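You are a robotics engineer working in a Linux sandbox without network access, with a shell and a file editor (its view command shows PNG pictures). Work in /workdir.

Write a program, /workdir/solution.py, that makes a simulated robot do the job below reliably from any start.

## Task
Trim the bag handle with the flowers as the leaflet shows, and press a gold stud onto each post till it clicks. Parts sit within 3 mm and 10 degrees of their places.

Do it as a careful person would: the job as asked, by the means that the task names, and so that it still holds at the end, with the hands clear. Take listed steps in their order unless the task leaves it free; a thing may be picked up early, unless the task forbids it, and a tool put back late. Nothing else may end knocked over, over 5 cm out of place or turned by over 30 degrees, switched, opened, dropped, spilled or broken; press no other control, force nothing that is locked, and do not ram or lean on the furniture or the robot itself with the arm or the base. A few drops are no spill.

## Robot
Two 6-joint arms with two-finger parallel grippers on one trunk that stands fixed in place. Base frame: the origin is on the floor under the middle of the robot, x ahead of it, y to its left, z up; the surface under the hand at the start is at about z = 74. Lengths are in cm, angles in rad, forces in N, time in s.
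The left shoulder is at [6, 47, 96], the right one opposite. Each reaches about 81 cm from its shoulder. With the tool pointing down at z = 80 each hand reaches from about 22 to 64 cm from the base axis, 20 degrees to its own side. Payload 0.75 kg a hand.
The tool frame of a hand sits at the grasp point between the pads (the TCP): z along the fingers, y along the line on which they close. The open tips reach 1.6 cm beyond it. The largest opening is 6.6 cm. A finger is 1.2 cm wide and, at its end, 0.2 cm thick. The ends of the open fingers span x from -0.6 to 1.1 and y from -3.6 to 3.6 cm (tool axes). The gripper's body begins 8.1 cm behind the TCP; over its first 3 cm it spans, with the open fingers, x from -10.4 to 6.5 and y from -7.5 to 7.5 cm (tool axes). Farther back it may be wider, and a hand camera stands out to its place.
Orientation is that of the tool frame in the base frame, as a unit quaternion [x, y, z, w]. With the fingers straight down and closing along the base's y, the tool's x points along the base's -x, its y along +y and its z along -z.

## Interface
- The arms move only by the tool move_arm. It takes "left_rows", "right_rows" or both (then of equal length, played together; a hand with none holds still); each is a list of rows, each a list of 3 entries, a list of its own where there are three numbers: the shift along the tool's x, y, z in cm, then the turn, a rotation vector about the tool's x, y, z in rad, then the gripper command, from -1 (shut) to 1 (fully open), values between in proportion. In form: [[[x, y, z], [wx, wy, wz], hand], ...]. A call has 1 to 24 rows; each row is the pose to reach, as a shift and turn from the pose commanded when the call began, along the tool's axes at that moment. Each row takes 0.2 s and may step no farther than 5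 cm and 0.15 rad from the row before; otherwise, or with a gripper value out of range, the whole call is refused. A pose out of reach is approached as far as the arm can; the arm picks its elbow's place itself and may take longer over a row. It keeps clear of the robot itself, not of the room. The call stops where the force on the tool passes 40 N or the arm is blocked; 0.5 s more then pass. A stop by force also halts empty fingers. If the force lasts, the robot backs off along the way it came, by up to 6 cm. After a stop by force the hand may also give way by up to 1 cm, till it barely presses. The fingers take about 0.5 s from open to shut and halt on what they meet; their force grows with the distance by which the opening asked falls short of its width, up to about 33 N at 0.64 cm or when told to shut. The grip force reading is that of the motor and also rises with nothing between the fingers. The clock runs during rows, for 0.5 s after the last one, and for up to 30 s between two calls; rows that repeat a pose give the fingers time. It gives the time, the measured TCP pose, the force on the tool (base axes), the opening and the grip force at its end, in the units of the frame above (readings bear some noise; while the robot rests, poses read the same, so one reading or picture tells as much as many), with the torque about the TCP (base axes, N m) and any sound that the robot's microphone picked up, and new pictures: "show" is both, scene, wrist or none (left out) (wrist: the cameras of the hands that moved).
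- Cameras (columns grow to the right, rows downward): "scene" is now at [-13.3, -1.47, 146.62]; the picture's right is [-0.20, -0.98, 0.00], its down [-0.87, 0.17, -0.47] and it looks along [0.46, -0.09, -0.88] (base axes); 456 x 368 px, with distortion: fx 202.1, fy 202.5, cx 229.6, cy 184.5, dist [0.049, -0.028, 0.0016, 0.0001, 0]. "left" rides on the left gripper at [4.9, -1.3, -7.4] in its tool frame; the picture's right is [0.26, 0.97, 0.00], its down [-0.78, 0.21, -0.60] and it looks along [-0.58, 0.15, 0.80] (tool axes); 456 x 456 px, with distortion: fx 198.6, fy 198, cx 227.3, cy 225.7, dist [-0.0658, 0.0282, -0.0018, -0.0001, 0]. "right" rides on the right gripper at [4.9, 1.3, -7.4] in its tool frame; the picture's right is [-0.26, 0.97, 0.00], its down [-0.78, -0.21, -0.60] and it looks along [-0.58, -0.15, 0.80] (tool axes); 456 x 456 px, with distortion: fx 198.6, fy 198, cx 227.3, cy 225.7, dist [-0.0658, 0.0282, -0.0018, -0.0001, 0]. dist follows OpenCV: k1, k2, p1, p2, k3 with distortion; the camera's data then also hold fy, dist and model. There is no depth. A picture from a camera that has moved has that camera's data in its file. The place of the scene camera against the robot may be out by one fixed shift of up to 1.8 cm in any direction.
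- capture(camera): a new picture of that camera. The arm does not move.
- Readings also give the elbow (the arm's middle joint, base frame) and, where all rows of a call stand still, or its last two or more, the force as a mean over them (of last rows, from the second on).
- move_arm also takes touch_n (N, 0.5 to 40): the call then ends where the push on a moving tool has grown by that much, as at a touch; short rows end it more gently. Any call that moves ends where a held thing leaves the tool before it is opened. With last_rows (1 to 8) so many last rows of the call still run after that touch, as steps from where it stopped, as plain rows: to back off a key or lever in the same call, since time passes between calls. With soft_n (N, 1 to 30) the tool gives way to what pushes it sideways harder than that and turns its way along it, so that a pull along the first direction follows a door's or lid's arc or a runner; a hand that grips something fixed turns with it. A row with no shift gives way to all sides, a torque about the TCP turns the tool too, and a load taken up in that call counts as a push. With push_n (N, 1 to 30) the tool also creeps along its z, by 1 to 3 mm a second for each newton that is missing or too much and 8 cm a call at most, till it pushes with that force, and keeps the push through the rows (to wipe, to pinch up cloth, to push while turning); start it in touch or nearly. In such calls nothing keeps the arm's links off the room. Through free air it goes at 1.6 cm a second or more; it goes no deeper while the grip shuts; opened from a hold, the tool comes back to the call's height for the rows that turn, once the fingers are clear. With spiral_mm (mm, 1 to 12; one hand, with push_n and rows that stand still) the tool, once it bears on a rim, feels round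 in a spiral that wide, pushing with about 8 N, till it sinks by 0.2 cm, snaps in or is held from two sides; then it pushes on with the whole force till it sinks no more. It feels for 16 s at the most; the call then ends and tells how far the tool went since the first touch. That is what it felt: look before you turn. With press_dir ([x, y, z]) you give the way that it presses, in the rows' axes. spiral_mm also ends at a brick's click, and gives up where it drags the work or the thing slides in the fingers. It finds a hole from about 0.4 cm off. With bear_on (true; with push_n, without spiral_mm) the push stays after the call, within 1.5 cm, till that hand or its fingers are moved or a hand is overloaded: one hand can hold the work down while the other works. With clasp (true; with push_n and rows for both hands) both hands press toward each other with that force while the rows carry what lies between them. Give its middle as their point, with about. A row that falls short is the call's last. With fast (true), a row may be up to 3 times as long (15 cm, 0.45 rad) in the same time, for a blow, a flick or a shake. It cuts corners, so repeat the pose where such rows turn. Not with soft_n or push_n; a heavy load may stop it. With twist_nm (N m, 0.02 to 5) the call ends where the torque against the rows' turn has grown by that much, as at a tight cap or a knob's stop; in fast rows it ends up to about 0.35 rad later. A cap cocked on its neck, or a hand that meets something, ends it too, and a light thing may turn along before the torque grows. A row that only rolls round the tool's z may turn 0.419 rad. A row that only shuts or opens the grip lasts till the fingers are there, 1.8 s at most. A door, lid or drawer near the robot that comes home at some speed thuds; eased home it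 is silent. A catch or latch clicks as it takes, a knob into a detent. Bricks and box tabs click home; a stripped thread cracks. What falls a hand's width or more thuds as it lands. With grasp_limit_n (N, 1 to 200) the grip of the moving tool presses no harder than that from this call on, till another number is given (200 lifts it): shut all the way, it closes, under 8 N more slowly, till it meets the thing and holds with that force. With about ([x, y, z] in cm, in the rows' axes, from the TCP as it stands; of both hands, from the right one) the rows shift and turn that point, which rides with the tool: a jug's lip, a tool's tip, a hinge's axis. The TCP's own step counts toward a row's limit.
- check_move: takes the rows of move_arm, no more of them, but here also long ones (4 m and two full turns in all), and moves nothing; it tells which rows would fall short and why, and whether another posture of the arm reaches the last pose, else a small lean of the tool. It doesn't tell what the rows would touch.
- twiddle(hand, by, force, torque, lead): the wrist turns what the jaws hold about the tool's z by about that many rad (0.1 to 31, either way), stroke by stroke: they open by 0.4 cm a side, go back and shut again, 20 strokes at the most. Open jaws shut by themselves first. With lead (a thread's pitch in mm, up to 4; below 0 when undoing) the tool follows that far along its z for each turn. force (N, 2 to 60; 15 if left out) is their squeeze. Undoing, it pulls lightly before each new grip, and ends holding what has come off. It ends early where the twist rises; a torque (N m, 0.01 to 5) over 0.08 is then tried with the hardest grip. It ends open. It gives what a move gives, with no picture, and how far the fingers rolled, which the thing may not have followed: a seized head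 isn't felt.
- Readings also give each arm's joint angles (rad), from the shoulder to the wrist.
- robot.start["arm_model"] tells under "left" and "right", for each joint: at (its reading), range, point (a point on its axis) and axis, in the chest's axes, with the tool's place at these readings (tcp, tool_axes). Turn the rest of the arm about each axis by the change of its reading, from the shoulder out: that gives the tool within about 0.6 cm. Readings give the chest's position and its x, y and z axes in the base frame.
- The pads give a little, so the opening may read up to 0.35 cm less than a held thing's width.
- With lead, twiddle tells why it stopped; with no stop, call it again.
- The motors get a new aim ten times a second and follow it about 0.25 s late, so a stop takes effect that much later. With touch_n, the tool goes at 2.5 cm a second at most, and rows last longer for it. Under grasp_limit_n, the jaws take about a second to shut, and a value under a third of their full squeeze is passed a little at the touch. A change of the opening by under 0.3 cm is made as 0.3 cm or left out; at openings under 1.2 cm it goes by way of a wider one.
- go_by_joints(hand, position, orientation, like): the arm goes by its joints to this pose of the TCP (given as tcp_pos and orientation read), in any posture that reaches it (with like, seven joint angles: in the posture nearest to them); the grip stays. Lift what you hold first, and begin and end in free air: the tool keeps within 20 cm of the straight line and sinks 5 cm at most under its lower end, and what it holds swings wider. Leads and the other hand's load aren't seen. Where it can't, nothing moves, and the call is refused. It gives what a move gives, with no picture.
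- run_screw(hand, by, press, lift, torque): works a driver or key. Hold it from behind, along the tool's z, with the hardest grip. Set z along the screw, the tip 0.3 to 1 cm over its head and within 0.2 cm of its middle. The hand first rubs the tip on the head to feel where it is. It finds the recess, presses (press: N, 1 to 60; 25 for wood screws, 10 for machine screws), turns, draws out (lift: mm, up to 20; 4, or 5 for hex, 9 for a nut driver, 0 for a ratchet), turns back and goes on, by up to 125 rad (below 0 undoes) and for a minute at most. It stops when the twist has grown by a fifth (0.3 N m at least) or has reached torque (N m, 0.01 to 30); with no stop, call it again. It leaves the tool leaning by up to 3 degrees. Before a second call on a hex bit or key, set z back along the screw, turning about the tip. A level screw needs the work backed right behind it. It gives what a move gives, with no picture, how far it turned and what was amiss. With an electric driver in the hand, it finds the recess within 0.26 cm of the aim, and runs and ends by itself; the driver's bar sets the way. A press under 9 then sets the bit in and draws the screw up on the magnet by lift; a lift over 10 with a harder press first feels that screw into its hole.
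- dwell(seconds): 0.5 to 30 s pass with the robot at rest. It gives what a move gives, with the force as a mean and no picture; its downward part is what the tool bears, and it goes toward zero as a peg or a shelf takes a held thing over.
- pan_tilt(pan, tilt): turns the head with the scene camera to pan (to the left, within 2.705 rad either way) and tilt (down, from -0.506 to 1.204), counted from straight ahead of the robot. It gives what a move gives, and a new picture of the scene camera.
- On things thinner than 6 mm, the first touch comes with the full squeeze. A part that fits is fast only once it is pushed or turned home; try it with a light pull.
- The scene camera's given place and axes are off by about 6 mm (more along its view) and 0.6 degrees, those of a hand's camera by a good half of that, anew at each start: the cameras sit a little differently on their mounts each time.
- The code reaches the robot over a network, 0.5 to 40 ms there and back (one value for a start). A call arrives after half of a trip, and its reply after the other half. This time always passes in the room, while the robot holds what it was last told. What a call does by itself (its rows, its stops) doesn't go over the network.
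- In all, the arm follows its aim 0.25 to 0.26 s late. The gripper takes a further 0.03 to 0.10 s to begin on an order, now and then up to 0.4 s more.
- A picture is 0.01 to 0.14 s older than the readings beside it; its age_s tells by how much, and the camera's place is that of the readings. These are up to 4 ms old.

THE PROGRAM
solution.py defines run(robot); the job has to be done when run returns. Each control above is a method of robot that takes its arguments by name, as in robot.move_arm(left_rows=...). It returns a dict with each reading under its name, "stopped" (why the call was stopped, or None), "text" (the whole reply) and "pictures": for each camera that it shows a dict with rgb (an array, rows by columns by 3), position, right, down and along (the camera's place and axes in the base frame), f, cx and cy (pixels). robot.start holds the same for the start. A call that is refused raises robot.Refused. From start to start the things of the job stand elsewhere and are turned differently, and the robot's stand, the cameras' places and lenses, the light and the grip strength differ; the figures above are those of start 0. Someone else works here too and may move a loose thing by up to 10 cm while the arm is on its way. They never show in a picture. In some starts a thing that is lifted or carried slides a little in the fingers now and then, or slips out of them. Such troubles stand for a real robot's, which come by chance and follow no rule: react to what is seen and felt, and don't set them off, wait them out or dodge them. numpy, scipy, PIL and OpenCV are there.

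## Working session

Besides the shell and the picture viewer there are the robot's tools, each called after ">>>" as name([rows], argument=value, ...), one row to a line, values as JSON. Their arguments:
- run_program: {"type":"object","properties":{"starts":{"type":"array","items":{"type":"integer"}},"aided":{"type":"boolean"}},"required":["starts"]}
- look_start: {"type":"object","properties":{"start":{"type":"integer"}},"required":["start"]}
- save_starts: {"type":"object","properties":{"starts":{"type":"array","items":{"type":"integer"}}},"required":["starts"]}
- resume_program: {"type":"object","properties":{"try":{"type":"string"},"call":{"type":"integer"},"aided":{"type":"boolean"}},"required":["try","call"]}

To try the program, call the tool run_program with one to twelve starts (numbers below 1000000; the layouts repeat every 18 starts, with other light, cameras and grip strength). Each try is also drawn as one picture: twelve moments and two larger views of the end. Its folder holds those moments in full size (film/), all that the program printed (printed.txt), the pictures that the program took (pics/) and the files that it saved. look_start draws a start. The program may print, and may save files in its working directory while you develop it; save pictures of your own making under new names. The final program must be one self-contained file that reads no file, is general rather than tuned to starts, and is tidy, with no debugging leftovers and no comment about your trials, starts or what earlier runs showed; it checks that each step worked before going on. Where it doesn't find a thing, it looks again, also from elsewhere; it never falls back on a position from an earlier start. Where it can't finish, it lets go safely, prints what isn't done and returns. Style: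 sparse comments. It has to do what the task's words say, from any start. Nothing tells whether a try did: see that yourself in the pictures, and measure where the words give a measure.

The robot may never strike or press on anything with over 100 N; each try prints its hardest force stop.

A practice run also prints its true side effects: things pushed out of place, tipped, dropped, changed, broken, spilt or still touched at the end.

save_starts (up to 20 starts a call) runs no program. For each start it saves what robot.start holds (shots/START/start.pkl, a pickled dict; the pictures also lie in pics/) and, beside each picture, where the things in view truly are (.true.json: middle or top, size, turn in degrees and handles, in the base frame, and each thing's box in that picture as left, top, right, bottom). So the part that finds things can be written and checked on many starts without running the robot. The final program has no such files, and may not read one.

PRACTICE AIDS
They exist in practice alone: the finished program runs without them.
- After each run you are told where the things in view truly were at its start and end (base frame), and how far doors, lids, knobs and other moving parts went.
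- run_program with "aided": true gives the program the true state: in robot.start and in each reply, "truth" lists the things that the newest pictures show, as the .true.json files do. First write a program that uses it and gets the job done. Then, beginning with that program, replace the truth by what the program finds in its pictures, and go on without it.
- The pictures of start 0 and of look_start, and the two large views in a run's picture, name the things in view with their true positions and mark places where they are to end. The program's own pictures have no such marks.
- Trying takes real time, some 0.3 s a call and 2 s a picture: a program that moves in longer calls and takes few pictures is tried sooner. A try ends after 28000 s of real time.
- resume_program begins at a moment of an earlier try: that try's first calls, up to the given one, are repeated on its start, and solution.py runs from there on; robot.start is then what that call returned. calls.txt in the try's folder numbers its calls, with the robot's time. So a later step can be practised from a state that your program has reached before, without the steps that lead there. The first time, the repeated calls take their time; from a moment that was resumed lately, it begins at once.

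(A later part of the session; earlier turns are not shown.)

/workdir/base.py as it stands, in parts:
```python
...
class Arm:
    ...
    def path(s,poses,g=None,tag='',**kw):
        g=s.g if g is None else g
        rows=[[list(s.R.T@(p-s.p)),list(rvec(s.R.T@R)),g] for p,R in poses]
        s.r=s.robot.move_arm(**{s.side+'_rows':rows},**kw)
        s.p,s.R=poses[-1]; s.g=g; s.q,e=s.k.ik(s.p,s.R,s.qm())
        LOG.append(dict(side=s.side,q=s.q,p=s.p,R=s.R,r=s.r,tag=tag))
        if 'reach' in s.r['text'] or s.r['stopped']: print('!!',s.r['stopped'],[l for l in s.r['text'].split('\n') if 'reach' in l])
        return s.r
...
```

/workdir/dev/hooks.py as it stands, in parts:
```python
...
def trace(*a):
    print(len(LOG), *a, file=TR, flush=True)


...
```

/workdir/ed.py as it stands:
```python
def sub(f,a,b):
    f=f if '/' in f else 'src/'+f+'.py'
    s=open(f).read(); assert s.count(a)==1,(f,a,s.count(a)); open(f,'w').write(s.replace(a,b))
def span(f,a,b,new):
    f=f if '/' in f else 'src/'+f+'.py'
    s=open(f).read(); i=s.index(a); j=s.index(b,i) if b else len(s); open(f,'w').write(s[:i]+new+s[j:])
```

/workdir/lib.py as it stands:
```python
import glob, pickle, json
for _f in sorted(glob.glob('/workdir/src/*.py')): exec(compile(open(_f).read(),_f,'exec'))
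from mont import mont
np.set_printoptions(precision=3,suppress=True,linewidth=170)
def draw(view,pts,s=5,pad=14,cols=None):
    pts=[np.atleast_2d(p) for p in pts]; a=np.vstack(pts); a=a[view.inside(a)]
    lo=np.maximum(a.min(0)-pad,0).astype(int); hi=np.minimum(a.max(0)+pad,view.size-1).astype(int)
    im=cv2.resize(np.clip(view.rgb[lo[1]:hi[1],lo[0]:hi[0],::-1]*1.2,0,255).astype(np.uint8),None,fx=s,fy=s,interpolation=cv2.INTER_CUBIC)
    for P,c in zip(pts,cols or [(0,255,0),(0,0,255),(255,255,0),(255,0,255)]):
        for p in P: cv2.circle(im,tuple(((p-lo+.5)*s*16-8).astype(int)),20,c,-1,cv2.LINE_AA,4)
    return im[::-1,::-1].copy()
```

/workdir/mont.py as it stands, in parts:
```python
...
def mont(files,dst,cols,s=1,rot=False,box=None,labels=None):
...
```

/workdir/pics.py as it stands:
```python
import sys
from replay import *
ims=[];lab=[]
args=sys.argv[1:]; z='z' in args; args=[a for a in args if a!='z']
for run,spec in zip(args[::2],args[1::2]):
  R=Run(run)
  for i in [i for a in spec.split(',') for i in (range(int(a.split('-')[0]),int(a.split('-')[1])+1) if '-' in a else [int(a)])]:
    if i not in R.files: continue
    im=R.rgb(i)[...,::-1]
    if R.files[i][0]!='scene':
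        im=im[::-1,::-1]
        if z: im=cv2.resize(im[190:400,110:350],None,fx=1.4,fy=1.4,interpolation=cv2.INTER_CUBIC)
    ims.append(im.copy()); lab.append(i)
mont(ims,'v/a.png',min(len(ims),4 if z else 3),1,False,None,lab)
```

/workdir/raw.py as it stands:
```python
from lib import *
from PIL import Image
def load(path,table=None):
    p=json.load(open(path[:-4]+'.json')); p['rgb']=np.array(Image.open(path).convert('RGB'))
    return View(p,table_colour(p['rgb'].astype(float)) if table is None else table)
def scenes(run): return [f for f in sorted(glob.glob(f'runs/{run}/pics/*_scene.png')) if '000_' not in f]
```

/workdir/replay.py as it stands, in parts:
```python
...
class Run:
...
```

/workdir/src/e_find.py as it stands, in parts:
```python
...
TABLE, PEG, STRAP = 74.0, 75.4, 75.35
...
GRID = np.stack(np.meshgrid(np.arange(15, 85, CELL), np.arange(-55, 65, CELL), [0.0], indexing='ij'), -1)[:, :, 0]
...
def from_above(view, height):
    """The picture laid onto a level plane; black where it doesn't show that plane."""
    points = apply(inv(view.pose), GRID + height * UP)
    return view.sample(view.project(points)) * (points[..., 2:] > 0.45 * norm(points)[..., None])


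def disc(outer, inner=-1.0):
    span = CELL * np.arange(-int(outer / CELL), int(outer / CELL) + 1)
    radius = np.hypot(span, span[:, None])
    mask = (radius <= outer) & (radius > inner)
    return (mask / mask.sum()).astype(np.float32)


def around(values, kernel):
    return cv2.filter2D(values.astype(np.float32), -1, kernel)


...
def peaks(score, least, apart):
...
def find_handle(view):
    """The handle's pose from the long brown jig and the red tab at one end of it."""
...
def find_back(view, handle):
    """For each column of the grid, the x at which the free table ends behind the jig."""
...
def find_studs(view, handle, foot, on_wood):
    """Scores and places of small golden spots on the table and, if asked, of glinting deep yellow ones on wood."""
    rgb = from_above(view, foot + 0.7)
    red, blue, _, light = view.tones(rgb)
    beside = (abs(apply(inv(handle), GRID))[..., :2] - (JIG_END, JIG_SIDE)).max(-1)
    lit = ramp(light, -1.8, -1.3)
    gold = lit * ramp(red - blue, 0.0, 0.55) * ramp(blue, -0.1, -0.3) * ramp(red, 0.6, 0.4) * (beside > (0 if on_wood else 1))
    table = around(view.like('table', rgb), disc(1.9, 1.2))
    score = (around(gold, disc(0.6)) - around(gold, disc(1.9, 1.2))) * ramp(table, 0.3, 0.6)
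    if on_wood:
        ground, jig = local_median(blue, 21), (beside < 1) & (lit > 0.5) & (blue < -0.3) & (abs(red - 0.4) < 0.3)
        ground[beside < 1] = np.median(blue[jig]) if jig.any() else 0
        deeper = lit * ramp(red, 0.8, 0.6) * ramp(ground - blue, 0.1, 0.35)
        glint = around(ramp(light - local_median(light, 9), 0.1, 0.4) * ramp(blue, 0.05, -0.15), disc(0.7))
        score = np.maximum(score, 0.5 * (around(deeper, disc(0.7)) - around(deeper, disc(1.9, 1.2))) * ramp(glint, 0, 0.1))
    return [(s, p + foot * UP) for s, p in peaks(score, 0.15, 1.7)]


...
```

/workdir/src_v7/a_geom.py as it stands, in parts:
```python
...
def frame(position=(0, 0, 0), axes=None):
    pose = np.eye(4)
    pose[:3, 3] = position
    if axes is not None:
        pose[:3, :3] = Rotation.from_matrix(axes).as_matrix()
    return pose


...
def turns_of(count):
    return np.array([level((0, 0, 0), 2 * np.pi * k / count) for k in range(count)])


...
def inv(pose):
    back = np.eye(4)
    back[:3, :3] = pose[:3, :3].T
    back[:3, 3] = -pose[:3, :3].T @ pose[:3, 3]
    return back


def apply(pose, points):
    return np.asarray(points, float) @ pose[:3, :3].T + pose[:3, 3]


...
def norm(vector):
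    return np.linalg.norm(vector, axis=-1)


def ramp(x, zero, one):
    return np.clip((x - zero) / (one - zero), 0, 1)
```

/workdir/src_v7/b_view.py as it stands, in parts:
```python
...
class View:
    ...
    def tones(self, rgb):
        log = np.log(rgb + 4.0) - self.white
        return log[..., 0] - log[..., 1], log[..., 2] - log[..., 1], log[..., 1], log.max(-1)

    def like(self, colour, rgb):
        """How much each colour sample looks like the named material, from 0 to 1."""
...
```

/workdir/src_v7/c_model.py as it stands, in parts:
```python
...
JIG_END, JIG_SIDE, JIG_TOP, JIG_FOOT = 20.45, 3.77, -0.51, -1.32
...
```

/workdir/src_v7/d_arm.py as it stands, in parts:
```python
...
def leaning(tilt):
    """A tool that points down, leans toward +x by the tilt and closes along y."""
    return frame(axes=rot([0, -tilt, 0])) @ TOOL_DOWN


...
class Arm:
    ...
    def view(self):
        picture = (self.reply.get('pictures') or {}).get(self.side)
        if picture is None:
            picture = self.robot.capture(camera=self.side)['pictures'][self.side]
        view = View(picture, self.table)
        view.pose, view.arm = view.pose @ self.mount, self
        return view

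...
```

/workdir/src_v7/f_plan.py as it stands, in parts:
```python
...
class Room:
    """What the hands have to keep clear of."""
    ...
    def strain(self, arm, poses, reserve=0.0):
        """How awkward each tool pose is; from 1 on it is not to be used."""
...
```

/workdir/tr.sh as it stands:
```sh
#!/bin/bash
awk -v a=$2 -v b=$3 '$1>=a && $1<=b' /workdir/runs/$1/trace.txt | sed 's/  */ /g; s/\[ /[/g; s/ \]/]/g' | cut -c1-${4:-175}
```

View /workdir/v/a.png

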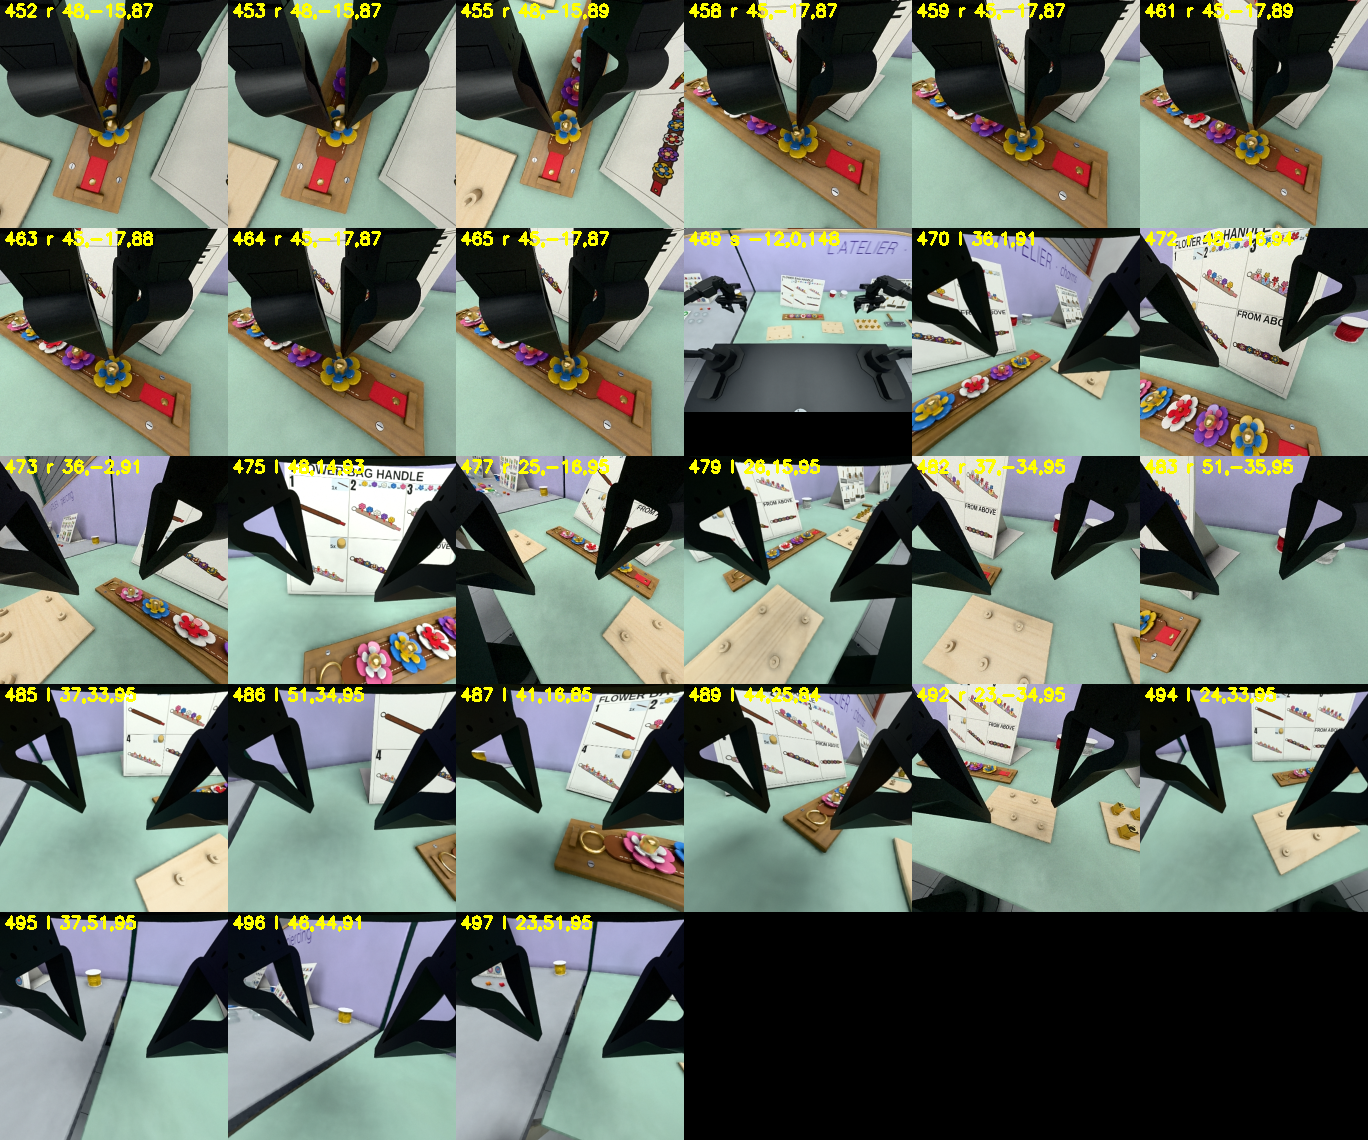

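```bash
cd /workdir && python3 - <<'E'
from raw import *
from replay import Run
R=Run('034_start109')
ims=[]
for f in scenes('033_start109'):
    v=load(f); h=find_handle(v)
    print(f[-14:],None if h is None else h[:3,3])
    if h is None: h=H
    H=h
    for w in (False,True):
        print([(round(s,2),p[:2].round(1).tolist()) for s,p in find_studs(v,h,TABLE,w)][:8])
    ims.append(np.clip(from_above(v,TABLE+.7)[:220,150:450][::-1,::-1,::-1],0,255).astype(np.uint8))
mont([cv2.resize(i,None,fx=2,fy=2) for i in ims],'v/a.png',2,1,False,None,['a','b'])
room=Room(H,find_back(v,H))
for pt in [(23.5,2.2,74.5),(22,2.2,74.5),(27.5,-2.3,74.5),(24.4,-14.7,74.5)]:
  for dist,tilts in ((14,(0.1,0.3,0.5,0.7)),(14,(-0.4,-0.2,0.1,0.3,0.5,0.7)),(5,(0.45,0.6,0.75))):
    poses=np.vstack([frame(pt)@turns_of(12)@leaning(t)@frame((0,0,-dist)) for t in tilts])
    print(pt,dist,[round(room.strain(a,poses).min(),2) for a in R.A.values()],end=' | ')
  print()
E
grep -n 'choose\|MOUNT\|SNAG' runs/034_start109/trace.txt | grep -A40 'MOUNT a gold' | cut -c1-100 | head -40
```

```text
/006_scene.png [46.8  -3.9  75.35]
[(0.28, [35.4, -12.2]), (0.21, [22.4, -15.2]), (0.19, [21.6, 1.4]), (0.17, [30.4, -9.6])]
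[(0.28, [35.4, -12.2]), (0.21, [22.4, -15.2]), (0.19, [21.6, 1.4]), (0.17, [30.4, -9.6])]
/469_scene.png None
[]
[]
(23.5, 2.2, 74.5) 14 [np.float64(0.55), np.float64(0.51)] | (23.5, 2.2, 74.5) 14 [np.float64(0.27), np.float64(0.5)] | (23.5, 2.2, 74.5) 5 [np.float64(0.82), np.float64(0.8)] | 
(22, 2.2, 74.5) 14 [np.float64(0.58), np.float64(0.56)] | (22, 2.2, 74.5) 14 [np.float64(0.34), np.float64(0.5)] | (22, 2.2, 74.5) 5 [np.float64(0.87), np.float64(0.83)] | 
(27.5, -2.3, 74.5) 14 [np.float64(0.16), np.float64(0.16)] | (27.5, -2.3, 74.5) 14 [np.float64(0.16), np.float64(0.16)] | (27.5, -2.3, 74.5) 5 [np.float64(0.6), np.float64(0.69)] | 
(24.4, -14.7, 74.5) 14 [np.float64(0.53), np.float64(0.53)] | (24.4, -14.7, 74.5) 14 [np.float64(0.53), np.float64(0.0)] | (24.4, -14.7, 74.5) 5 [np.float64(0.6), np.float64(0.88)] | 
525:274 MOUNT a gold stud 0
527:274   choose left tilt 0.30 strain 0.15  [49.39  8.38 76.13]
529:275   choose left tilt 0.30 strain 0.18  [49.39  8.38 76.13]
532:276 SNAG a gold stud is lost from sight
540:286   choose left tilt 0.56 strain 0.67  [49.39  8.38 76.13]
542:290   choose left tilt 0.56 strain 0.60  [49.39  8.38 76.13]
573:307 MOUNT a gold stud 1
575:307   choose left tilt 0.30 strain 0.47  [49.46  2.83 76.3 ]
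577:309   choose left tilt 0.30 strain 0.45  [49.46  2.83 76.3 ]
611:328 MOUNT a gold stud 3
613:328   choose right tilt 0.10 strain 0.24  [49.23 -7.91 76.55]
619:331 SNAG a gold stud has moved
628:340   choose right tilt -0.45 strain 0.71  [49.23 -7.91 76.55]
630:343   choose right tilt -0.45 strain 0.71  [49.23 -7.91 76.55]
666:365 MOUNT a gold stud 4
668:365   choose right tilt -0.30 strain 0.55  [ 49.29 -13.42  76.42]
670:367   choose right tilt -0.45 strain 0.60  [ 49.29 -13.42  76.42]
717:397 MOUNT a gold stud 2
737:429   choose left tilt -0.45 strain 0.55 relay [32.4  2.  74. ]
739:432   choose left tilt -0.45 strain 0.64 relay [32.4  2.  74. ]
753:446   choose right tilt 0.30 strain 0.21  [49.39 -2.33 76.72]
755:449   choose right tilt 0.30 strain 0.20  [49.39 -2.33 76.72]
880:528 SNAG the right arm was stopped
```

View /workdir/v/a.png

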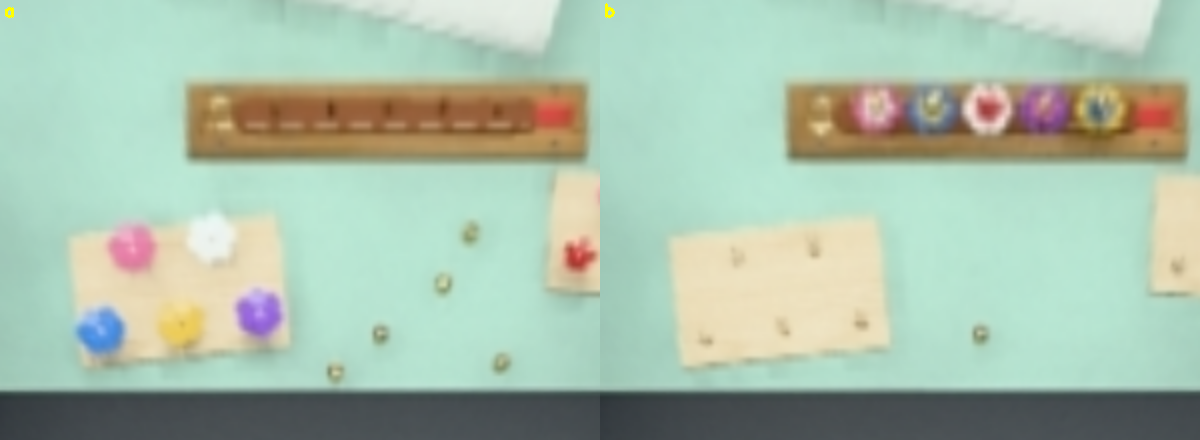

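```bash
cd /workdir && cat > t_scene.py <<'E'
from raw import *
import os,sys
# true stud places per layout
T={}
for d in sorted(glob.glob('runs/02[2-8]_*')+glob.glob('runs/03[245]_*')):
    if not os.path.exists(d+'/log.pkl'): continue
    st,L,F=pickle.load(open(d+'/log.pkl','rb')); lay=int(d.split('start')[1])%18
    for r in [st]+[l[2] for l in L[:8]]:
        for t in r.get('truth') or []:
            if t['name']=='press stud':
                p=np.array(t['centre'][:2])
                if all(norm(p-q)>1.5 for q in T.setdefault(lay,[])): T[lay].append(p)
print({k:len(v) for k,v in sorted(T.items())})
D=[]
for d in sorted(glob.glob('runs/02[5-8]_*')+glob.glob('runs/033_*')):
    run=d[5:]; v=load(scenes(run)[0]); h=find_handle(v)
    D.append((run,scenes(run)[0],h,np.array(T.get(int(d.split('start')[1])%18,[]))))
pickle.dump(D,open('scene.pkl','wb'))
E
python3 t_scene.py; cat > t_scene2.py <<'E'
from raw import *
D=pickle.load(open('scene.pkl','rb'))
def new(view,handle,foot,a,b,c,d):
    rgb = from_above(view, foot + 0.7)
    red, blue, _, light = view.tones(rgb)
    beside = (abs(apply(inv(handle), GRID))[..., :2] - (JIG_END, JIG_SIDE)).max(-1)
    lit = ramp(light, -1.8, -1.3)
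    gold = lit * ramp(red - blue, a, b) * ramp(blue, c, d) * ramp(red, 0.6, 0.4) * (beside > 1)
    table = around(view.like('table', rgb), disc(1.9, 1.2))
    score = (around(gold, disc(0.6)) - around(gold, disc(1.9, 1.2))) * ramp(table, 0.3, 0.6)
    return peaks(score,0.05,1.7)
V=[load(f) for _,f,_,_ in D]
for prm in [(0,.55,-.1,-.3),(-.05,.35,-.08,-.22),(-.08,.25,-.05,-.18),(-.1,.3,0,-.2)]:
    lo=[];hi=[];bad=[]
    for v,(run,f,h,T) in zip(V,D):
        back=find_back(v,h)
        c=[(s,p) for s,p in new(v,h,TABLE,*prm) if p[1]>h[1,3]-45 and p[0]<min(np.interp(p[1],GRID[0,:,1],back),74)]
        tr=[max([s for s,p in c if norm(p[:2]-t)<4]+[0]) for t in T]
        fa=[(s,p) for s,p in c if norm(T-p[:2]).min()>=4]
        if len(T)<5: fa=fa[5-len(T):]
        lo.append(min(tr)); hi.append(max([s for s,p in fa]+[0]))
        if lo[-1]<hi[-1]+.05: bad.append((run[9:],round(lo[-1],2),round(hi[-1],2),fa[0][1][:2].round().tolist() if fa else None))
    print(prm,'true min',np.sort(lo)[:6].round(2),'false max',np.sort(hi)[-6:].round(2),bad)
E
python3 t_scene2.py
```

```text
{0: 5, 1: 5, 2: 5, 3: 5, 4: 5, 5: 5, 6: 5, 7: 5, 8: 4, 9: 5, 10: 5, 11: 4, 12: 5, 13: 5, 14: 5, 15: 4, 16: 5, 17: 5}
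(0, 0.55, -0.1, -0.3) true min [0.07 0.11 0.12 0.14 0.14 0.2 ] false max [0.08 0.08 0.09 0.09 0.09 0.09] [('53', 0.07, 0.05, [29.0, -25.0]), ('109', 0.11, 0.06, [30.0, -37.0])]
(-0.05, 0.35, -0.08, -0.22) true min [0.23 0.36 0.37 0.4  0.42 0.49] false max [0.25 0.25 0.25 0.26 0.27 0.29] []
(-0.08, 0.25, -0.05, -0.18) true min [0.4  0.57 0.59 0.61 0.63 0.65] false max [0.48 0.49 0.49 0.49 0.5  0.53] [('53', 0.4, 0.38, [26.0, 15.0])]
(-0.1, 0.3, 0, -0.2) true min [0.36 0.5  0.51 0.51 0.54 0.56] false max [0.41 0.41 0.41 0.41 0.42 0.43] [('53', 0.36, 0.32, [25.0, 35.0])]
```

```bash
cd /workdir && python3 - <<'E'
from ed import *
sub('e_find',"gold = lit * ramp(red - blue, 0.0, 0.55) * ramp(blue, -0.1, -0.3)","gold = lit * ramp(red - blue, -0.05, 0.35) * ramp(blue, -0.08, -0.22)")
E
./tr.sh 034_start109 274 290 150 | head -24; ./tr.sh 034_start109 328 343 150 | head -22;  python3 pics.py 034_start109 275,276,331,332,333,334,335,336 
```

```text
274 hndl 0 [81, 16, 69, 90, 45, 58, 19, 0, 0, 0, 0, 0] [49.39 8.39 75.34] d [0.07 0. -0.18 0.23 0.68 0.07] rel 
274 hndl 0 [81, 15, 69, 90, 45, 59, 19, 0, 0, 0, 0, 0] [49.38 8.39 75.34] d [0.07 1.4 -0.17 0.19 0.71 0.08] rel 
274 hndl 0 [81, 16, 69, 91, 46, 58, 19, 0, 0, 0, 0, 0] [49.39 8.38 75.33] d [0.07 -1.4 -0.18 0.26 0.66 0.05] rel 
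274 part LARGE pink sh 0.90 [49.49 8.37 75.2] d [0.01 0.11 -0.13 -0. -0.28 4.8] T(49.5 8.2 75.4 y-28 t0)
274 is_on_post True 2.5
274 part SMALL white sh 0.99 [49.53 8.36 75.54] d [0.03 0.14 -0.08 -0.38 0.74 -0.03] T(49.6 8.2 75.7 y-15 t0)
274 is_on_post True 3.1
274 MOUNT a gold stud 0
274 TAKE a gold stud 0
274 choose left tilt 0.30 strain 0.15 [49.39 8.38 76.13]
275 part STUD gold sh 1.00 [32.38 -8.51 74.14] d [0.18 -0.31 0.14 -0. 0. 0.] T(32.6 -8.9 74.0 y-154 t0)
275 choose left tilt 0.30 strain 0.18 [49.39 8.38 76.13]
276 part STUD gold sh 0.00 [32.38 -8.51 74.14] d [0. -0. -0. -0. -0. -0.] T(37.8 -11.6 74.0 y28 t0)
276 part STUD gold sh 0.00 [32.38 -8.51 74.14] d [0. -0. -0. -0. -0. 0.] T(37.8 -11.6 74.0 y28 t0)
276 SNAG a gold stud is lost from sight
276 RECOVER
277 TAKE a gold stud 0
277 SEARCH a gold stud
279 fallen [37. -10.6 74.5] STUD 0.81 t0 y0 z74.3 | STUD_LYING 0.67 t0 y-179 z74.3 | STUD_OVER 0.74 t0 y0 z74.1 | T(37.8 -11.6 74.0 y28 t0)
282 fallen [37.6 -10.6 74.32] STUD 0.91 t0 y0 z74.2 | STUD_LYING 0.84 t0 y-45 z74.1 | STUD_OVER 0.81 t0 y0 z74.0 | T(37.8 -11.6 74.0 y28 t0)
286 fallen [38.4 -11.8 74.19] STUD 0.90 t0 y0 z74.4 | STUD_LYING 0.79 t0 y89 z74.3 | STUD_OVER 0.84 t0 y0 z74.2 | T(37.8 -11.6 74.0 y28 t0)
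286 found STUD [38.26 -11.7 74.4] y0
286 choose left tilt 0.56 strain 0.67 [49.39 8.38 76.13]
290 part STUD gold sh 0.98 [37.74 -11.09 74.23] d [0.34 -0.49 -0.18 -0. 0. 0.] T(37.8 -11.6 74.0 y28 t0)
328 !! move_arm None ['heard: snap']
328 MOUNT a gold stud 3
328 TAKE a gold stud 3
328 choose right tilt 0.10 strain 0.24 [49.23 -7.91 76.55]
331 part STUD gold sh 0.33 [45.41 -21.54 74.49] d [0.41 0.06 0.25 -0. 0. 0.] T(24.6 -9.1 74.0 y-175 t0)
331 part STUD gold sh 0.19 [44.69 -11.6 74.02] d [-0.31 0. -0.22 0. 0. -0.] T(49.6 2.5 76.1 y133 t0)
331 part STUD gold sh 0.27 [45.57 -15.37 74.71] d [0.57 0.03 0.47 -0. 0. 0.] T(49.6 2.5 76.1 y133 t0)
331 part STUD gold sh 0.23 [44.63 -13.63 74.03] d [-0.37 -0.03 -0.22 -0. 0. -0.] T(49.6 2.5 76.1 y133 t0)
331 part STUD gold sh 0.00 [37.69 -11.19 74.24] d [0. 0. -0. 0. 0. 0.] T(24.6 -9.1 74.0 y-175 t0)
331 SNAG a gold stud has moved
331 RECOVER
331 TAKE a gold stud 3
331 SEARCH a gold stud
332 fallen [45. -21.6 74.5] STUD 0.25 t0 y0 z74.7 | STUD_LYING 0.48 t0 y-90 z74.7 | STUD_OVER 0.25 t0 y0 z74.7 | T(24.4 -14.7 74.0 y167 t0)
332 fallen [24.8 -8.2 74.5] STUD 0.88 t0 y0 z74.4 | STUD_LYING 0.67 t0 y-45 z74.2 | STUD_OVER 0.86 t0 y0 z74.1 | T(24.6 -9.1 74.0 y-175 t0)
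335 fallen [25. -8.6 74.41] STUD 0.88 t0 y0 z74.5 | STUD_LYING 0.85 t0 y68 z74.4 | STUD_OVER 0.81 t0 y0 z74.3 | T(24.6 -9.1 74.0 y-175 t0)
340 fallen [25.2 -9.2 74.5] STUD 0.88 t0 y0 z74.4 | STUD_LYING 0.87 t0 y112 z74.3 | STUD_OVER 0.85 t0 y0 z74.2 | T(24.6 -9.1 74.0 y-175 t0)
340 found STUD [25.14 -8.86 74.43] y0
340 choose right tilt -0.45 strain 0.71 [49.23 -7.91 76.55]
343 part STUD gold sh 0.94 [24.03 -7.83 74.28] d [0.03 -0.03 -0.15 0. 0. -0.] T(24.6 -9.1 74.0 y-175 t0)
343 choose right tilt -0.45 strain 0.71 [49.23 -7.91 76.55]
```

View /workdir/v/a.png

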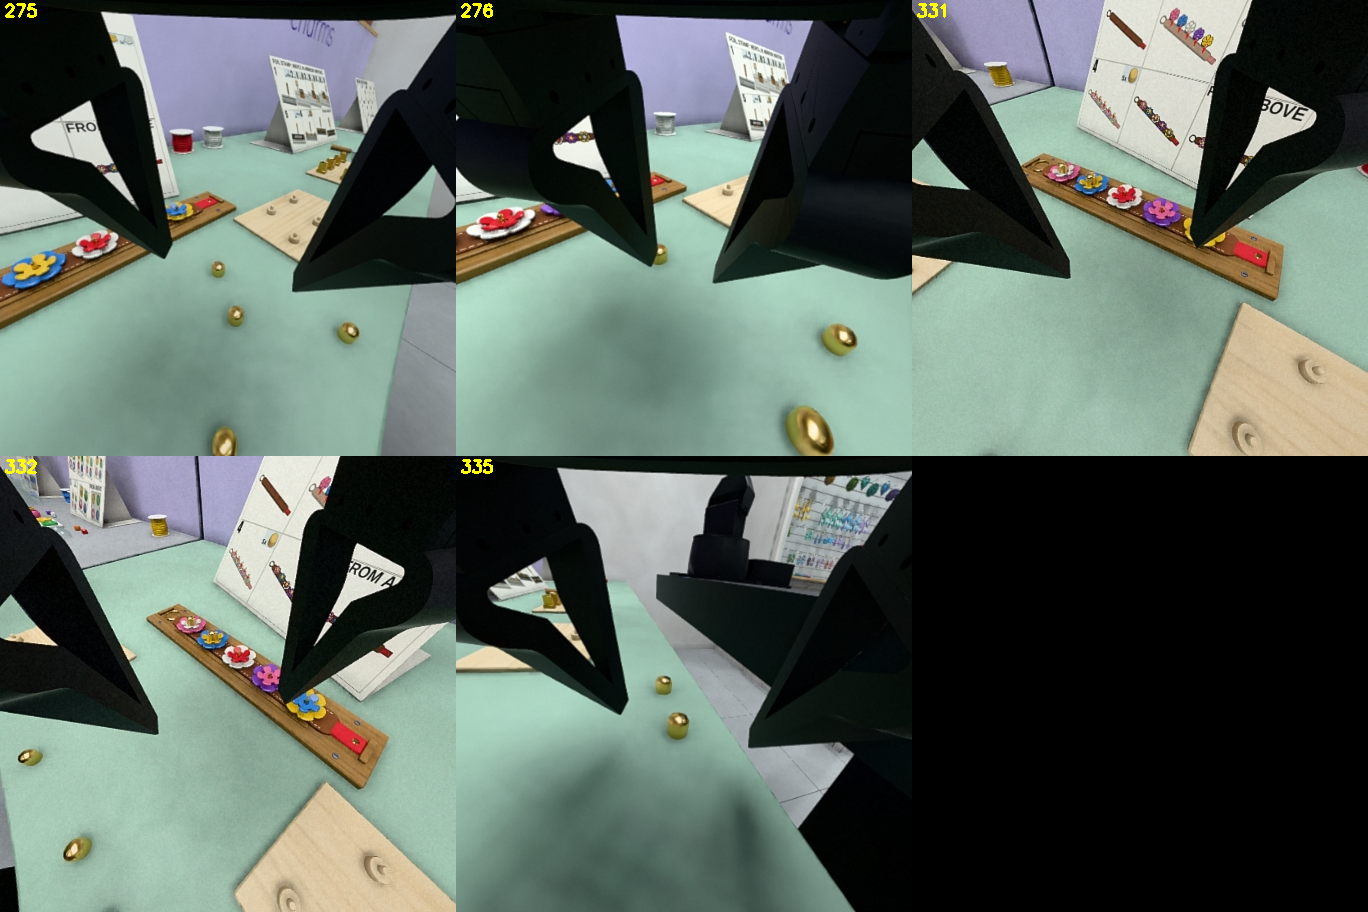

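```bash
cd /workdir && ./tr.sh 034_start109 452 560 170 | grep -v 'hndl' | sed 's/gold //' | head -70; python3 - <<'E'
from replay import *
R=Run('034_start109')
for i,(n,kw,r) in enumerate(R.L):
    if i>455 and n=='move_arm' and len(kw.get('right_rows',kw.get('left_rows')))==10 and 'show' not in kw:
        s='right' if 'right_rows' in kw else 'left'
        P=frame(r[s+'_tcp_pos'],Rotation.from_quat(r[s+'_orientation']).as_matrix())
        print(i+1,s,P[:3,3].round(2),P[:3,2].round(2),P[:3,1].round(2),r[s+'_wrist_force'],r[s+'_opening'])
E
```

```text
452 part STUD sh 1.00 [31.98 2.41 74.33] d [-0.02 -0.11 0.02 0. 0. 0.] T(32.4 2.0 74.0 y-34 t0)
453 part STUD sh 0.81 [31.96 2.34 74.44] d [-0.04 -0.07 0.11 0. 0. 0.] T(32.4 2.0 74.0 y-34 t0)
454 part STUD sh 0.79 [31.98 2.3 74.46] d [0.01 -0.04 0.02 0. 0. 0.] T(32.4 2.0 74.0 y-34 t0)
455 part STUD sh 0.88 [31.99 2.32 74.45] d [0.02 0.02 -0.02 0. -0. 0.] T(32.4 2.0 74.0 y-34 t0)
456 part STUD sh 0.90 [31.99 2.3 74.47] d [-0.01 -0.03 0.03 0. 0. 0.] T(32.4 2.0 74.0 y-34 t0)
458 part STUD sh 0.60 [32.03 2.36 78.05] d [0.11 -0.06 -0.13 0.03 0.09 -0.] T(32.4 2.0 77.6 y-34 t0)
458 opening 1.39
458 THREAD 2
459 part STUD sh 0.40 [49.32 -2.31 79.78] d [-0.03 -0.01 0.07 0.01 0.01 0.] T(49.6 -2.6 79.3 y-50 t4)
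460 part STUD sh 0.44 [49.17 -2.72 78.37] d [-0.01 0.02 -0. 0.01 0.05 0.] T(49.4 -3.0 77.9 y-50 t4)
461 part STUD sh 0.38 [49.35 -2.71 78.06] d [-0.02 -0.01 0.01 0.01 -0.03 0.] T(49.6 -3.0 77.5 y-50 t4)
462 part STUD sh 0.48 [48.97 -2.93 77.59] d [0.01 -0.04 0.04 0.02 -0.18 -0.] T(49.2 -3.2 77.0 y-50 t3)
463 part STUD sh 0.50 [49.1 -2.73 77.73] d [-0.03 0.04 -0.02 0. 0.11 0.] T(49.4 -3.0 77.2 y-50 t3)
464 part STUD sh 0.50 [49.29 -2.73 77.7] d [0.02 -0. -0. 0.02 0.01 -0.] T(49.5 -3.0 77.2 y-50 t4)
465 part STUD sh 0.44 [49.38 -2.71 77.32] d [-0.02 -0.03 0.03 0.02 -0.1 -0.] T(49.6 -3.0 76.8 y-50 t4)
466 part STUD sh 0.35 [49.19 -2.74 76.9] d [-0.04 0. 0.06 0. -0.12 0.] T(49.5 -3.0 76.3 y-51 t3)
467 part STUD sh 0.33 [49.24 -2.69 76.87] d [-0.01 -0.02 0.05 0.01 -0.05 -0.] T(49.6 -2.9 76.2 y-51 t3)
469 part STUD sh 0.75 [49.37 -2.45 76.72] d [0.05 -0.07 -0.05 0. -0. -0.] T(49.6 -2.9 76.2 y-50 t0)
469 is_on_post True -0.0
469 PRESS 2 34
478 part STUD sh 0.62 [49.47 -2.33 76.84] d [0.05 -0.07 -0.04 0. 0. -0.] T(49.6 -2.9 76.2 y-54 t0)
478 is_on_post True -0.0
478 PRESS 2 37
485 part STUD sh 0.65 [49.52 -2.38 76.82] d [0.08 -0.04 -0.03 -0. 0. -0.] T(49.6 -2.9 76.2 y-55 t0)
485 is_on_post True -0.0
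485 PRESS 2 40
492 part STUD sh 0.62 [49.47 -2.39 76.85] d [0.06 -0.06 -0.03 -0. 0. -0.] T(49.6 -2.9 76.2 y-52 t0)
492 is_on_post True -0.0
492 PRESS 2 44
500 part STUD sh 0.58 [49.49 -2.4 76.85] d [0.06 -0.05 -0.02 0. -0. 0.] T(49.6 -2.9 76.2 y-54 t0)
500 is_on_post True 0.0
500 PRESS 2 44
507 part STUD sh 0.65 [49.48 -2.38 76.85] d [0.05 -0.06 -0.04 0. 0. -0.] T(49.6 -2.9 76.2 y-53 t0)
507 is_on_post True -0.0
507 PRESS 2 44
515 part STUD sh 0.65 [49.45 -2.38 76.86] d [0.05 -0.07 -0.02 0. -0. -0.] T(49.6 -2.9 76.2 y-51 t0)
515 is_on_post True -0.0
515 PRESS 2 44
523 part STUD sh 0.69 [49.38 -2.47 76.8] d [0.04 -0.07 -0.04 0. -0. 0.] T(49.6 -2.9 76.2 y-54 t0)
523 is_on_post True 0.0
523 PRESS 2 44
527 !! move_arm stopped in row 8 (right hand): the force on the tool passed its limit at 44 N (the readings are from after the stop); the commanded pose is now the measur
528 SNAG the right arm was stopped
528 RECOVER
530 part STUD sh 0.54 [49.42 -2.41 76.82] d [0.08 -0.07 -0.06 0. 0. 0.] T(49.5 -2.9 76.1 y-54 t0)
530 is_on_post True 0.0
530 IS_PUT_RIGHT 4
531 part LARGE yellow sh 0.81 [49.43 -13.42 75.55] d [-0.02 0.05 -0.12 -0.03 0.28 1.78] T(49.5 -14.1 75.4 y150 t0)
531 is_on_post True 0.6
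531 part SMALL blue sh 0.92 [49.48 -13.44 75.85] d [-0.01 0.1 -0.11 -0.25 -0.01 -0.02] T(49.6 -14.2 75.7 y-18 t0)
531 is_on_post True 0.5
531 IS_PUT_RIGHT 3
532 part LARGE purple sh 0.75 [49.4 -7.91 75.71] d [-0.02 0.07 -0.09 -0.47 -0.46 3.33] T(49.6 -8.6 75.4 y-89 t0)
532 is_on_post True 1.3
532 part SMALL pink sh 0.81 [49.44 -7.92 76.04] d [-0.01 0.11 -0.06 -0.24 0.02 -0.26] T(49.6 -8.6 75.7 y-16 t0)
532 is_on_post True 1.6
532 IS_PUT_RIGHT 2
533 part LARGE white sh 0.82 [49.51 -2.25 75.86] d [-0.06 0.05 -0.1 0.78 -1.23 1.63] T(49.5 -3.0 75.4 y-30 t0)
533 is_on_post True -0.4
533 part SMALL red sh 0.76 [49.52 -2.23 76.14] d [-0.09 0.07 -0.12 0.5 -0.7 -0.46] T(49.6 -3.0 75.7 y-18 t0)
533 is_on_post True -0.4
533 IS_PUT_RIGHT 1
535 part LARGE blue sh 0.68 [49.55 2.87 75.49] d [0.02 0.02 -0.05 -0.02 0.79 3.77] T(49.5 2.7 75.4 y-150 t0)
535 is_on_post True 0.0
535 part SMALL yellow sh 0.74 [49.63 2.79 75.73] d [0.09 0.11 -0.11 -0.04 1.55 0.92] T(49.6 2.7 75.7 y-21 t0)
535 is_on_post True -2.0
535 IS_PUT_RIGHT 0
536 part LARGE pink sh 0.87 [49.53 8.45 75.25] d [0.03 0.1 -0.12 -0.21 -0.08 5.08] T(49.6 8.3 75.4 y-28 t0)
536 is_on_post True 2.4
536 part SMALL white sh 0.79 [49.51 8.49 75.69] d [0.01 0.07 0.03 0.3 0.14 -0.06] T(49.7 8.2 75.7 y-16 t0)
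476 right [49.57 -2.56 80.23] [ 0.28  0.33 -0.9 ] [-0.69  0.72  0.04] [-0.4, -1.0, -2.2] 0.56
483 right [49.44 -2.62 80.09] [ 0.28  0.32 -0.9 ] [-0.69  0.72  0.04] [-1.0, -1.8, -1.6] 0.63
490 right [49.57 -2.96 80.04] [ 0.28  0.32 -0.9 ] [-0.69  0.72  0.04] [-0.2, 0.7, -1.8] 0.53
498 right [49.49 -2.63 80.27] [ 0.28  0.33 -0.9 ] [-0.7   0.72  0.04] [-1.4, -1.4, -2.3] 0.63
505 right [49.49 -2.78 80.23] [ 0.28  0.32 -0.91] [-0.69  0.72  0.05] [-1.4, -0.9, -2.0] 0.63
513 right [49.57 -2.79 80.32] [ 0.29  0.32 -0.9 ] [-0.69  0.72  0.04] [-1.1, -1.1, -0.9] 0.66
522 right [49.23 -2.82 79.91] [ 0.28  0.32 -0.91] [-0.7   0.72  0.04] [1.0, 2.6, -1.6] 0.63
527 right [49.59 -2.71 79.85] [ 0.27  0.33 -0.9 ] [-0.69  0.72  0.05] [-2.5, -3.6, 3.8] 0.63
```

```bash
cd /workdir && cat > t_press2.py <<'E'
from replay import *
import os,collections
rows=[]
for d in sorted(glob.glob('runs/02[5-8]_*')+glob.glob('runs/03[24]_*')):
    if not os.path.exists(d+'/log.pkl'): continue
    st,L,F=pickle.load(open(d+'/log.pkl','rb'))
    tr=[l.split() for l in open(d+'/trace.txt') if ' PRESS ' in l]
    for t in tr:
        i0=int(t[0])
        for i in range(i0,min(i0+12,len(L))):
            n,kw,r=L[i]
            rr=kw.get('right_rows',kw.get('left_rows'))
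            if n=='move_arm' and len(rr)==10 and 'show' not in kw and r:
                s='right' if 'right_rows' in kw else 'left'
                q=L[i-1][2]
                P=frame(q[s+'_tcp_pos'],Rotation.from_quat(q[s+'_orientation']).as_matrix())
                E=frame(r[s+'_tcp_pos'],Rotation.from_quat(r[s+'_orientation']).as_matrix())
                rows.append((d[5:],int(t[2]),int(t[3]),s,np.arccos(-P[2,2]),norm(P[:2,3]-(6,47 if s=='left' else -47)),'snap' in r['text'].partition('heard')[2],bool(r['stopped']),(E-P)[:3,3],i+1))
                break
pickle.dump(rows,open('press.pkl','wb'))
print(len(rows))
for f in (34,37,40,44):
    x=[r for r in rows if r[2]==f]; print(f,len(x),sum(r[6] for r in x),'stops',sum(r[7] for r in x))
x=[r for r in rows if r[2]==34]
for a,b in ((0,.15),(.15,.35),(.35,.55),(.55,.7),(.7,1)):
    y=[r for r in x if a<=r[4]<b]; print('tilt',a,b,len(y),sum(r[6] for r in y),sum(r[7] for r in y))
for a,b in ((40,55),(55,60),(60,65),(65,70),(70,90)):
    y=[r for r in x if a<=r[5]<b]; print('lever',a,b,len(y),sum(r[6] for r in y),sum(r[7] for r in y))
c=collections.defaultdict(list)
for r in rows: c[r[0],r[1]].append(r)
for k,v in c.items():
    if len(v)>1: print(k,len(v),v[0][3],'%.2f %.0f'%v[0][4:6],v[-1][6:8],v[0][8].round(2),v[0][9])
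E
python3 t_press2.py; python3 pics.py 034_start109 475,477,482,484,521,526,530 z
```

```text
223
34 73 54 stops 1
37 21 19 stops 1
40 2 0 stops 0
44 6 2 stops 1
tilt 0 0.15 10 8 1
tilt 0.15 0.35 16 10 0
tilt 0.35 0.55 27 21 0
tilt 0.55 0.7 14 10 0
tilt 0.7 1 6 5 0
lever 40 55 5 4 0
lever 55 60 22 15 1
lever 60 65 23 18 0
lever 65 70 18 13 0
lever 70 90 5 4 0
('025_start1', 0) 2 left 0.30 59 (True, False) [-0.31  0.09 -0.36] 302
('025_start10', 4) 2 right 0.41 63 (True, False) [-0.23 -0.12 -0.08] 486
('025_start8', 3) 2 left 0.57 67 (True, False) [-0.1   0.07  0.  ] 340
('025_start9', 3) 2 left 0.70 70 (True, False) [-0.01  0.25 -0.35] 543
('026_start18', 4) 2 right 0.42 62 (True, False) [ 0.02 -0.04 -0.17] 421
('026_start29', 2) 2 left 0.48 64 (True, False) [ 0.    0.06 -0.47] 440
('026_start32', 0) 2 left 0.42 64 (True, False) [-0.16  0.05 -0.18] 280
('026_start32', 3) 2 right 0.67 69 (True, False) [-0.09 -0.03 -0.23] 453
('026_start32', 4) 2 right 0.56 66 (True, False) [ 0.24 -0.17  0.  ] 543
('026_start33', 4) 2 right 0.42 62 (True, False) [-0.02 -0.18 -0.4 ] 463
('026_start34', 1) 2 left 0.33 59 (True, False) [-0.14  0.17 -0.18] 291
('027_start30', 4) 3 right 0.36 62 (True, False) [-0.15 -0.11 -0.3 ] 358
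('027_start32', 0) 2 left 0.43 64 (True, False) [-0.12  0.11 -0.18] 262
('027_start32', 3) 2 right 0.67 69 (True, False) [ 0.03 -0.04  0.15] 346
('027_start33', 1) 2 left 0.44 63 (True, False) [-0.21  0.14 -0.36] 312
('027_start34', 0) 2 left 0.15 56 (True, False) [-0.18  0.06 -0.16] 259
('027_start8', 1) 2 left 0.30 59 (True, True) [-0.09 -0.05 -0.39] 292
('027_start8', 2) 2 left 0.41 63 (True, False) [ 0.1  -0.15  0.02] 331
('027_start8', 3) 3 left 0.57 67 (True, False) [-0.03 -0.19  0.21] 376
('028_start37', 3) 2 right 0.25 59 (True, False) [-0.22 -0.1  -0.53] 367
('028_start38', 1) 2 left 0.39 64 (True, False) [-0.05  0.02 -0.17] 340
('028_start38', 2) 2 left 0.57 67 (True, False) [ 0.07  0.1  -0.44] 370
('028_start38', 4) 2 right 0.63 68 (True, False) [-0.05 -0.06 -0.11] 441
('028_start42', 2) 2 left 0.45 63 (True, False) [-0.13  0.18 -0.6 ] 333
('028_start42', 4) 2 right 0.21 58 (True, False) [-0.15 -0.18 -0.72] 388
('028_start43', 4) 2 right 0.17 58 (True, False) [ 0.07 -0.02 -0.35] 382
('028_start45', 2) 2 left 0.52 66 (True, True) [-0.03 -0.1  -0.11] 413
('028_start49', 2) 2 left 0.15 56 (True, False) [-0.12  0.18 -0.66] 275
('028_start50', 0) 2 left 0.43 64 (True, False) [-0.18  0.14 -0.12] 307
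('028_start50', 4) 4 right 0.56 66 (True, False) [-0.15 -0.11 -0.21] 441
('028_start53', 2) 2 left 0.33 59 (True, False) [-0.27  0.1  -0.41] 377
('032_start37', 0) 2 left 0.29 59 (True, False) [-0.19  0.06 -0.09] 296
('032_start37', 1) 2 left 0.39 62 (True, False) [-0.02  0.15 -0.06] 322
('032_start37', 2) 2 left 0.60 66 (True, False) [ 0.02  0.07 -0.02] 349
('032_start37', 3) 2 right 0.24 59 (True, False) [ 0.   -0.03 -0.37] 379
('034_start109', 4) 2 right 0.06 55 (True, False) [-0.13 -0.05 -0.17] 389
('034_start109', 2) 8 right 0.44 62 (True, True) [-0.08  0.08 -0.25] 476
('034_start111', 4) 2 left 0.72 70 (True, False) [-0.18  0.16 -0.17] 477
```

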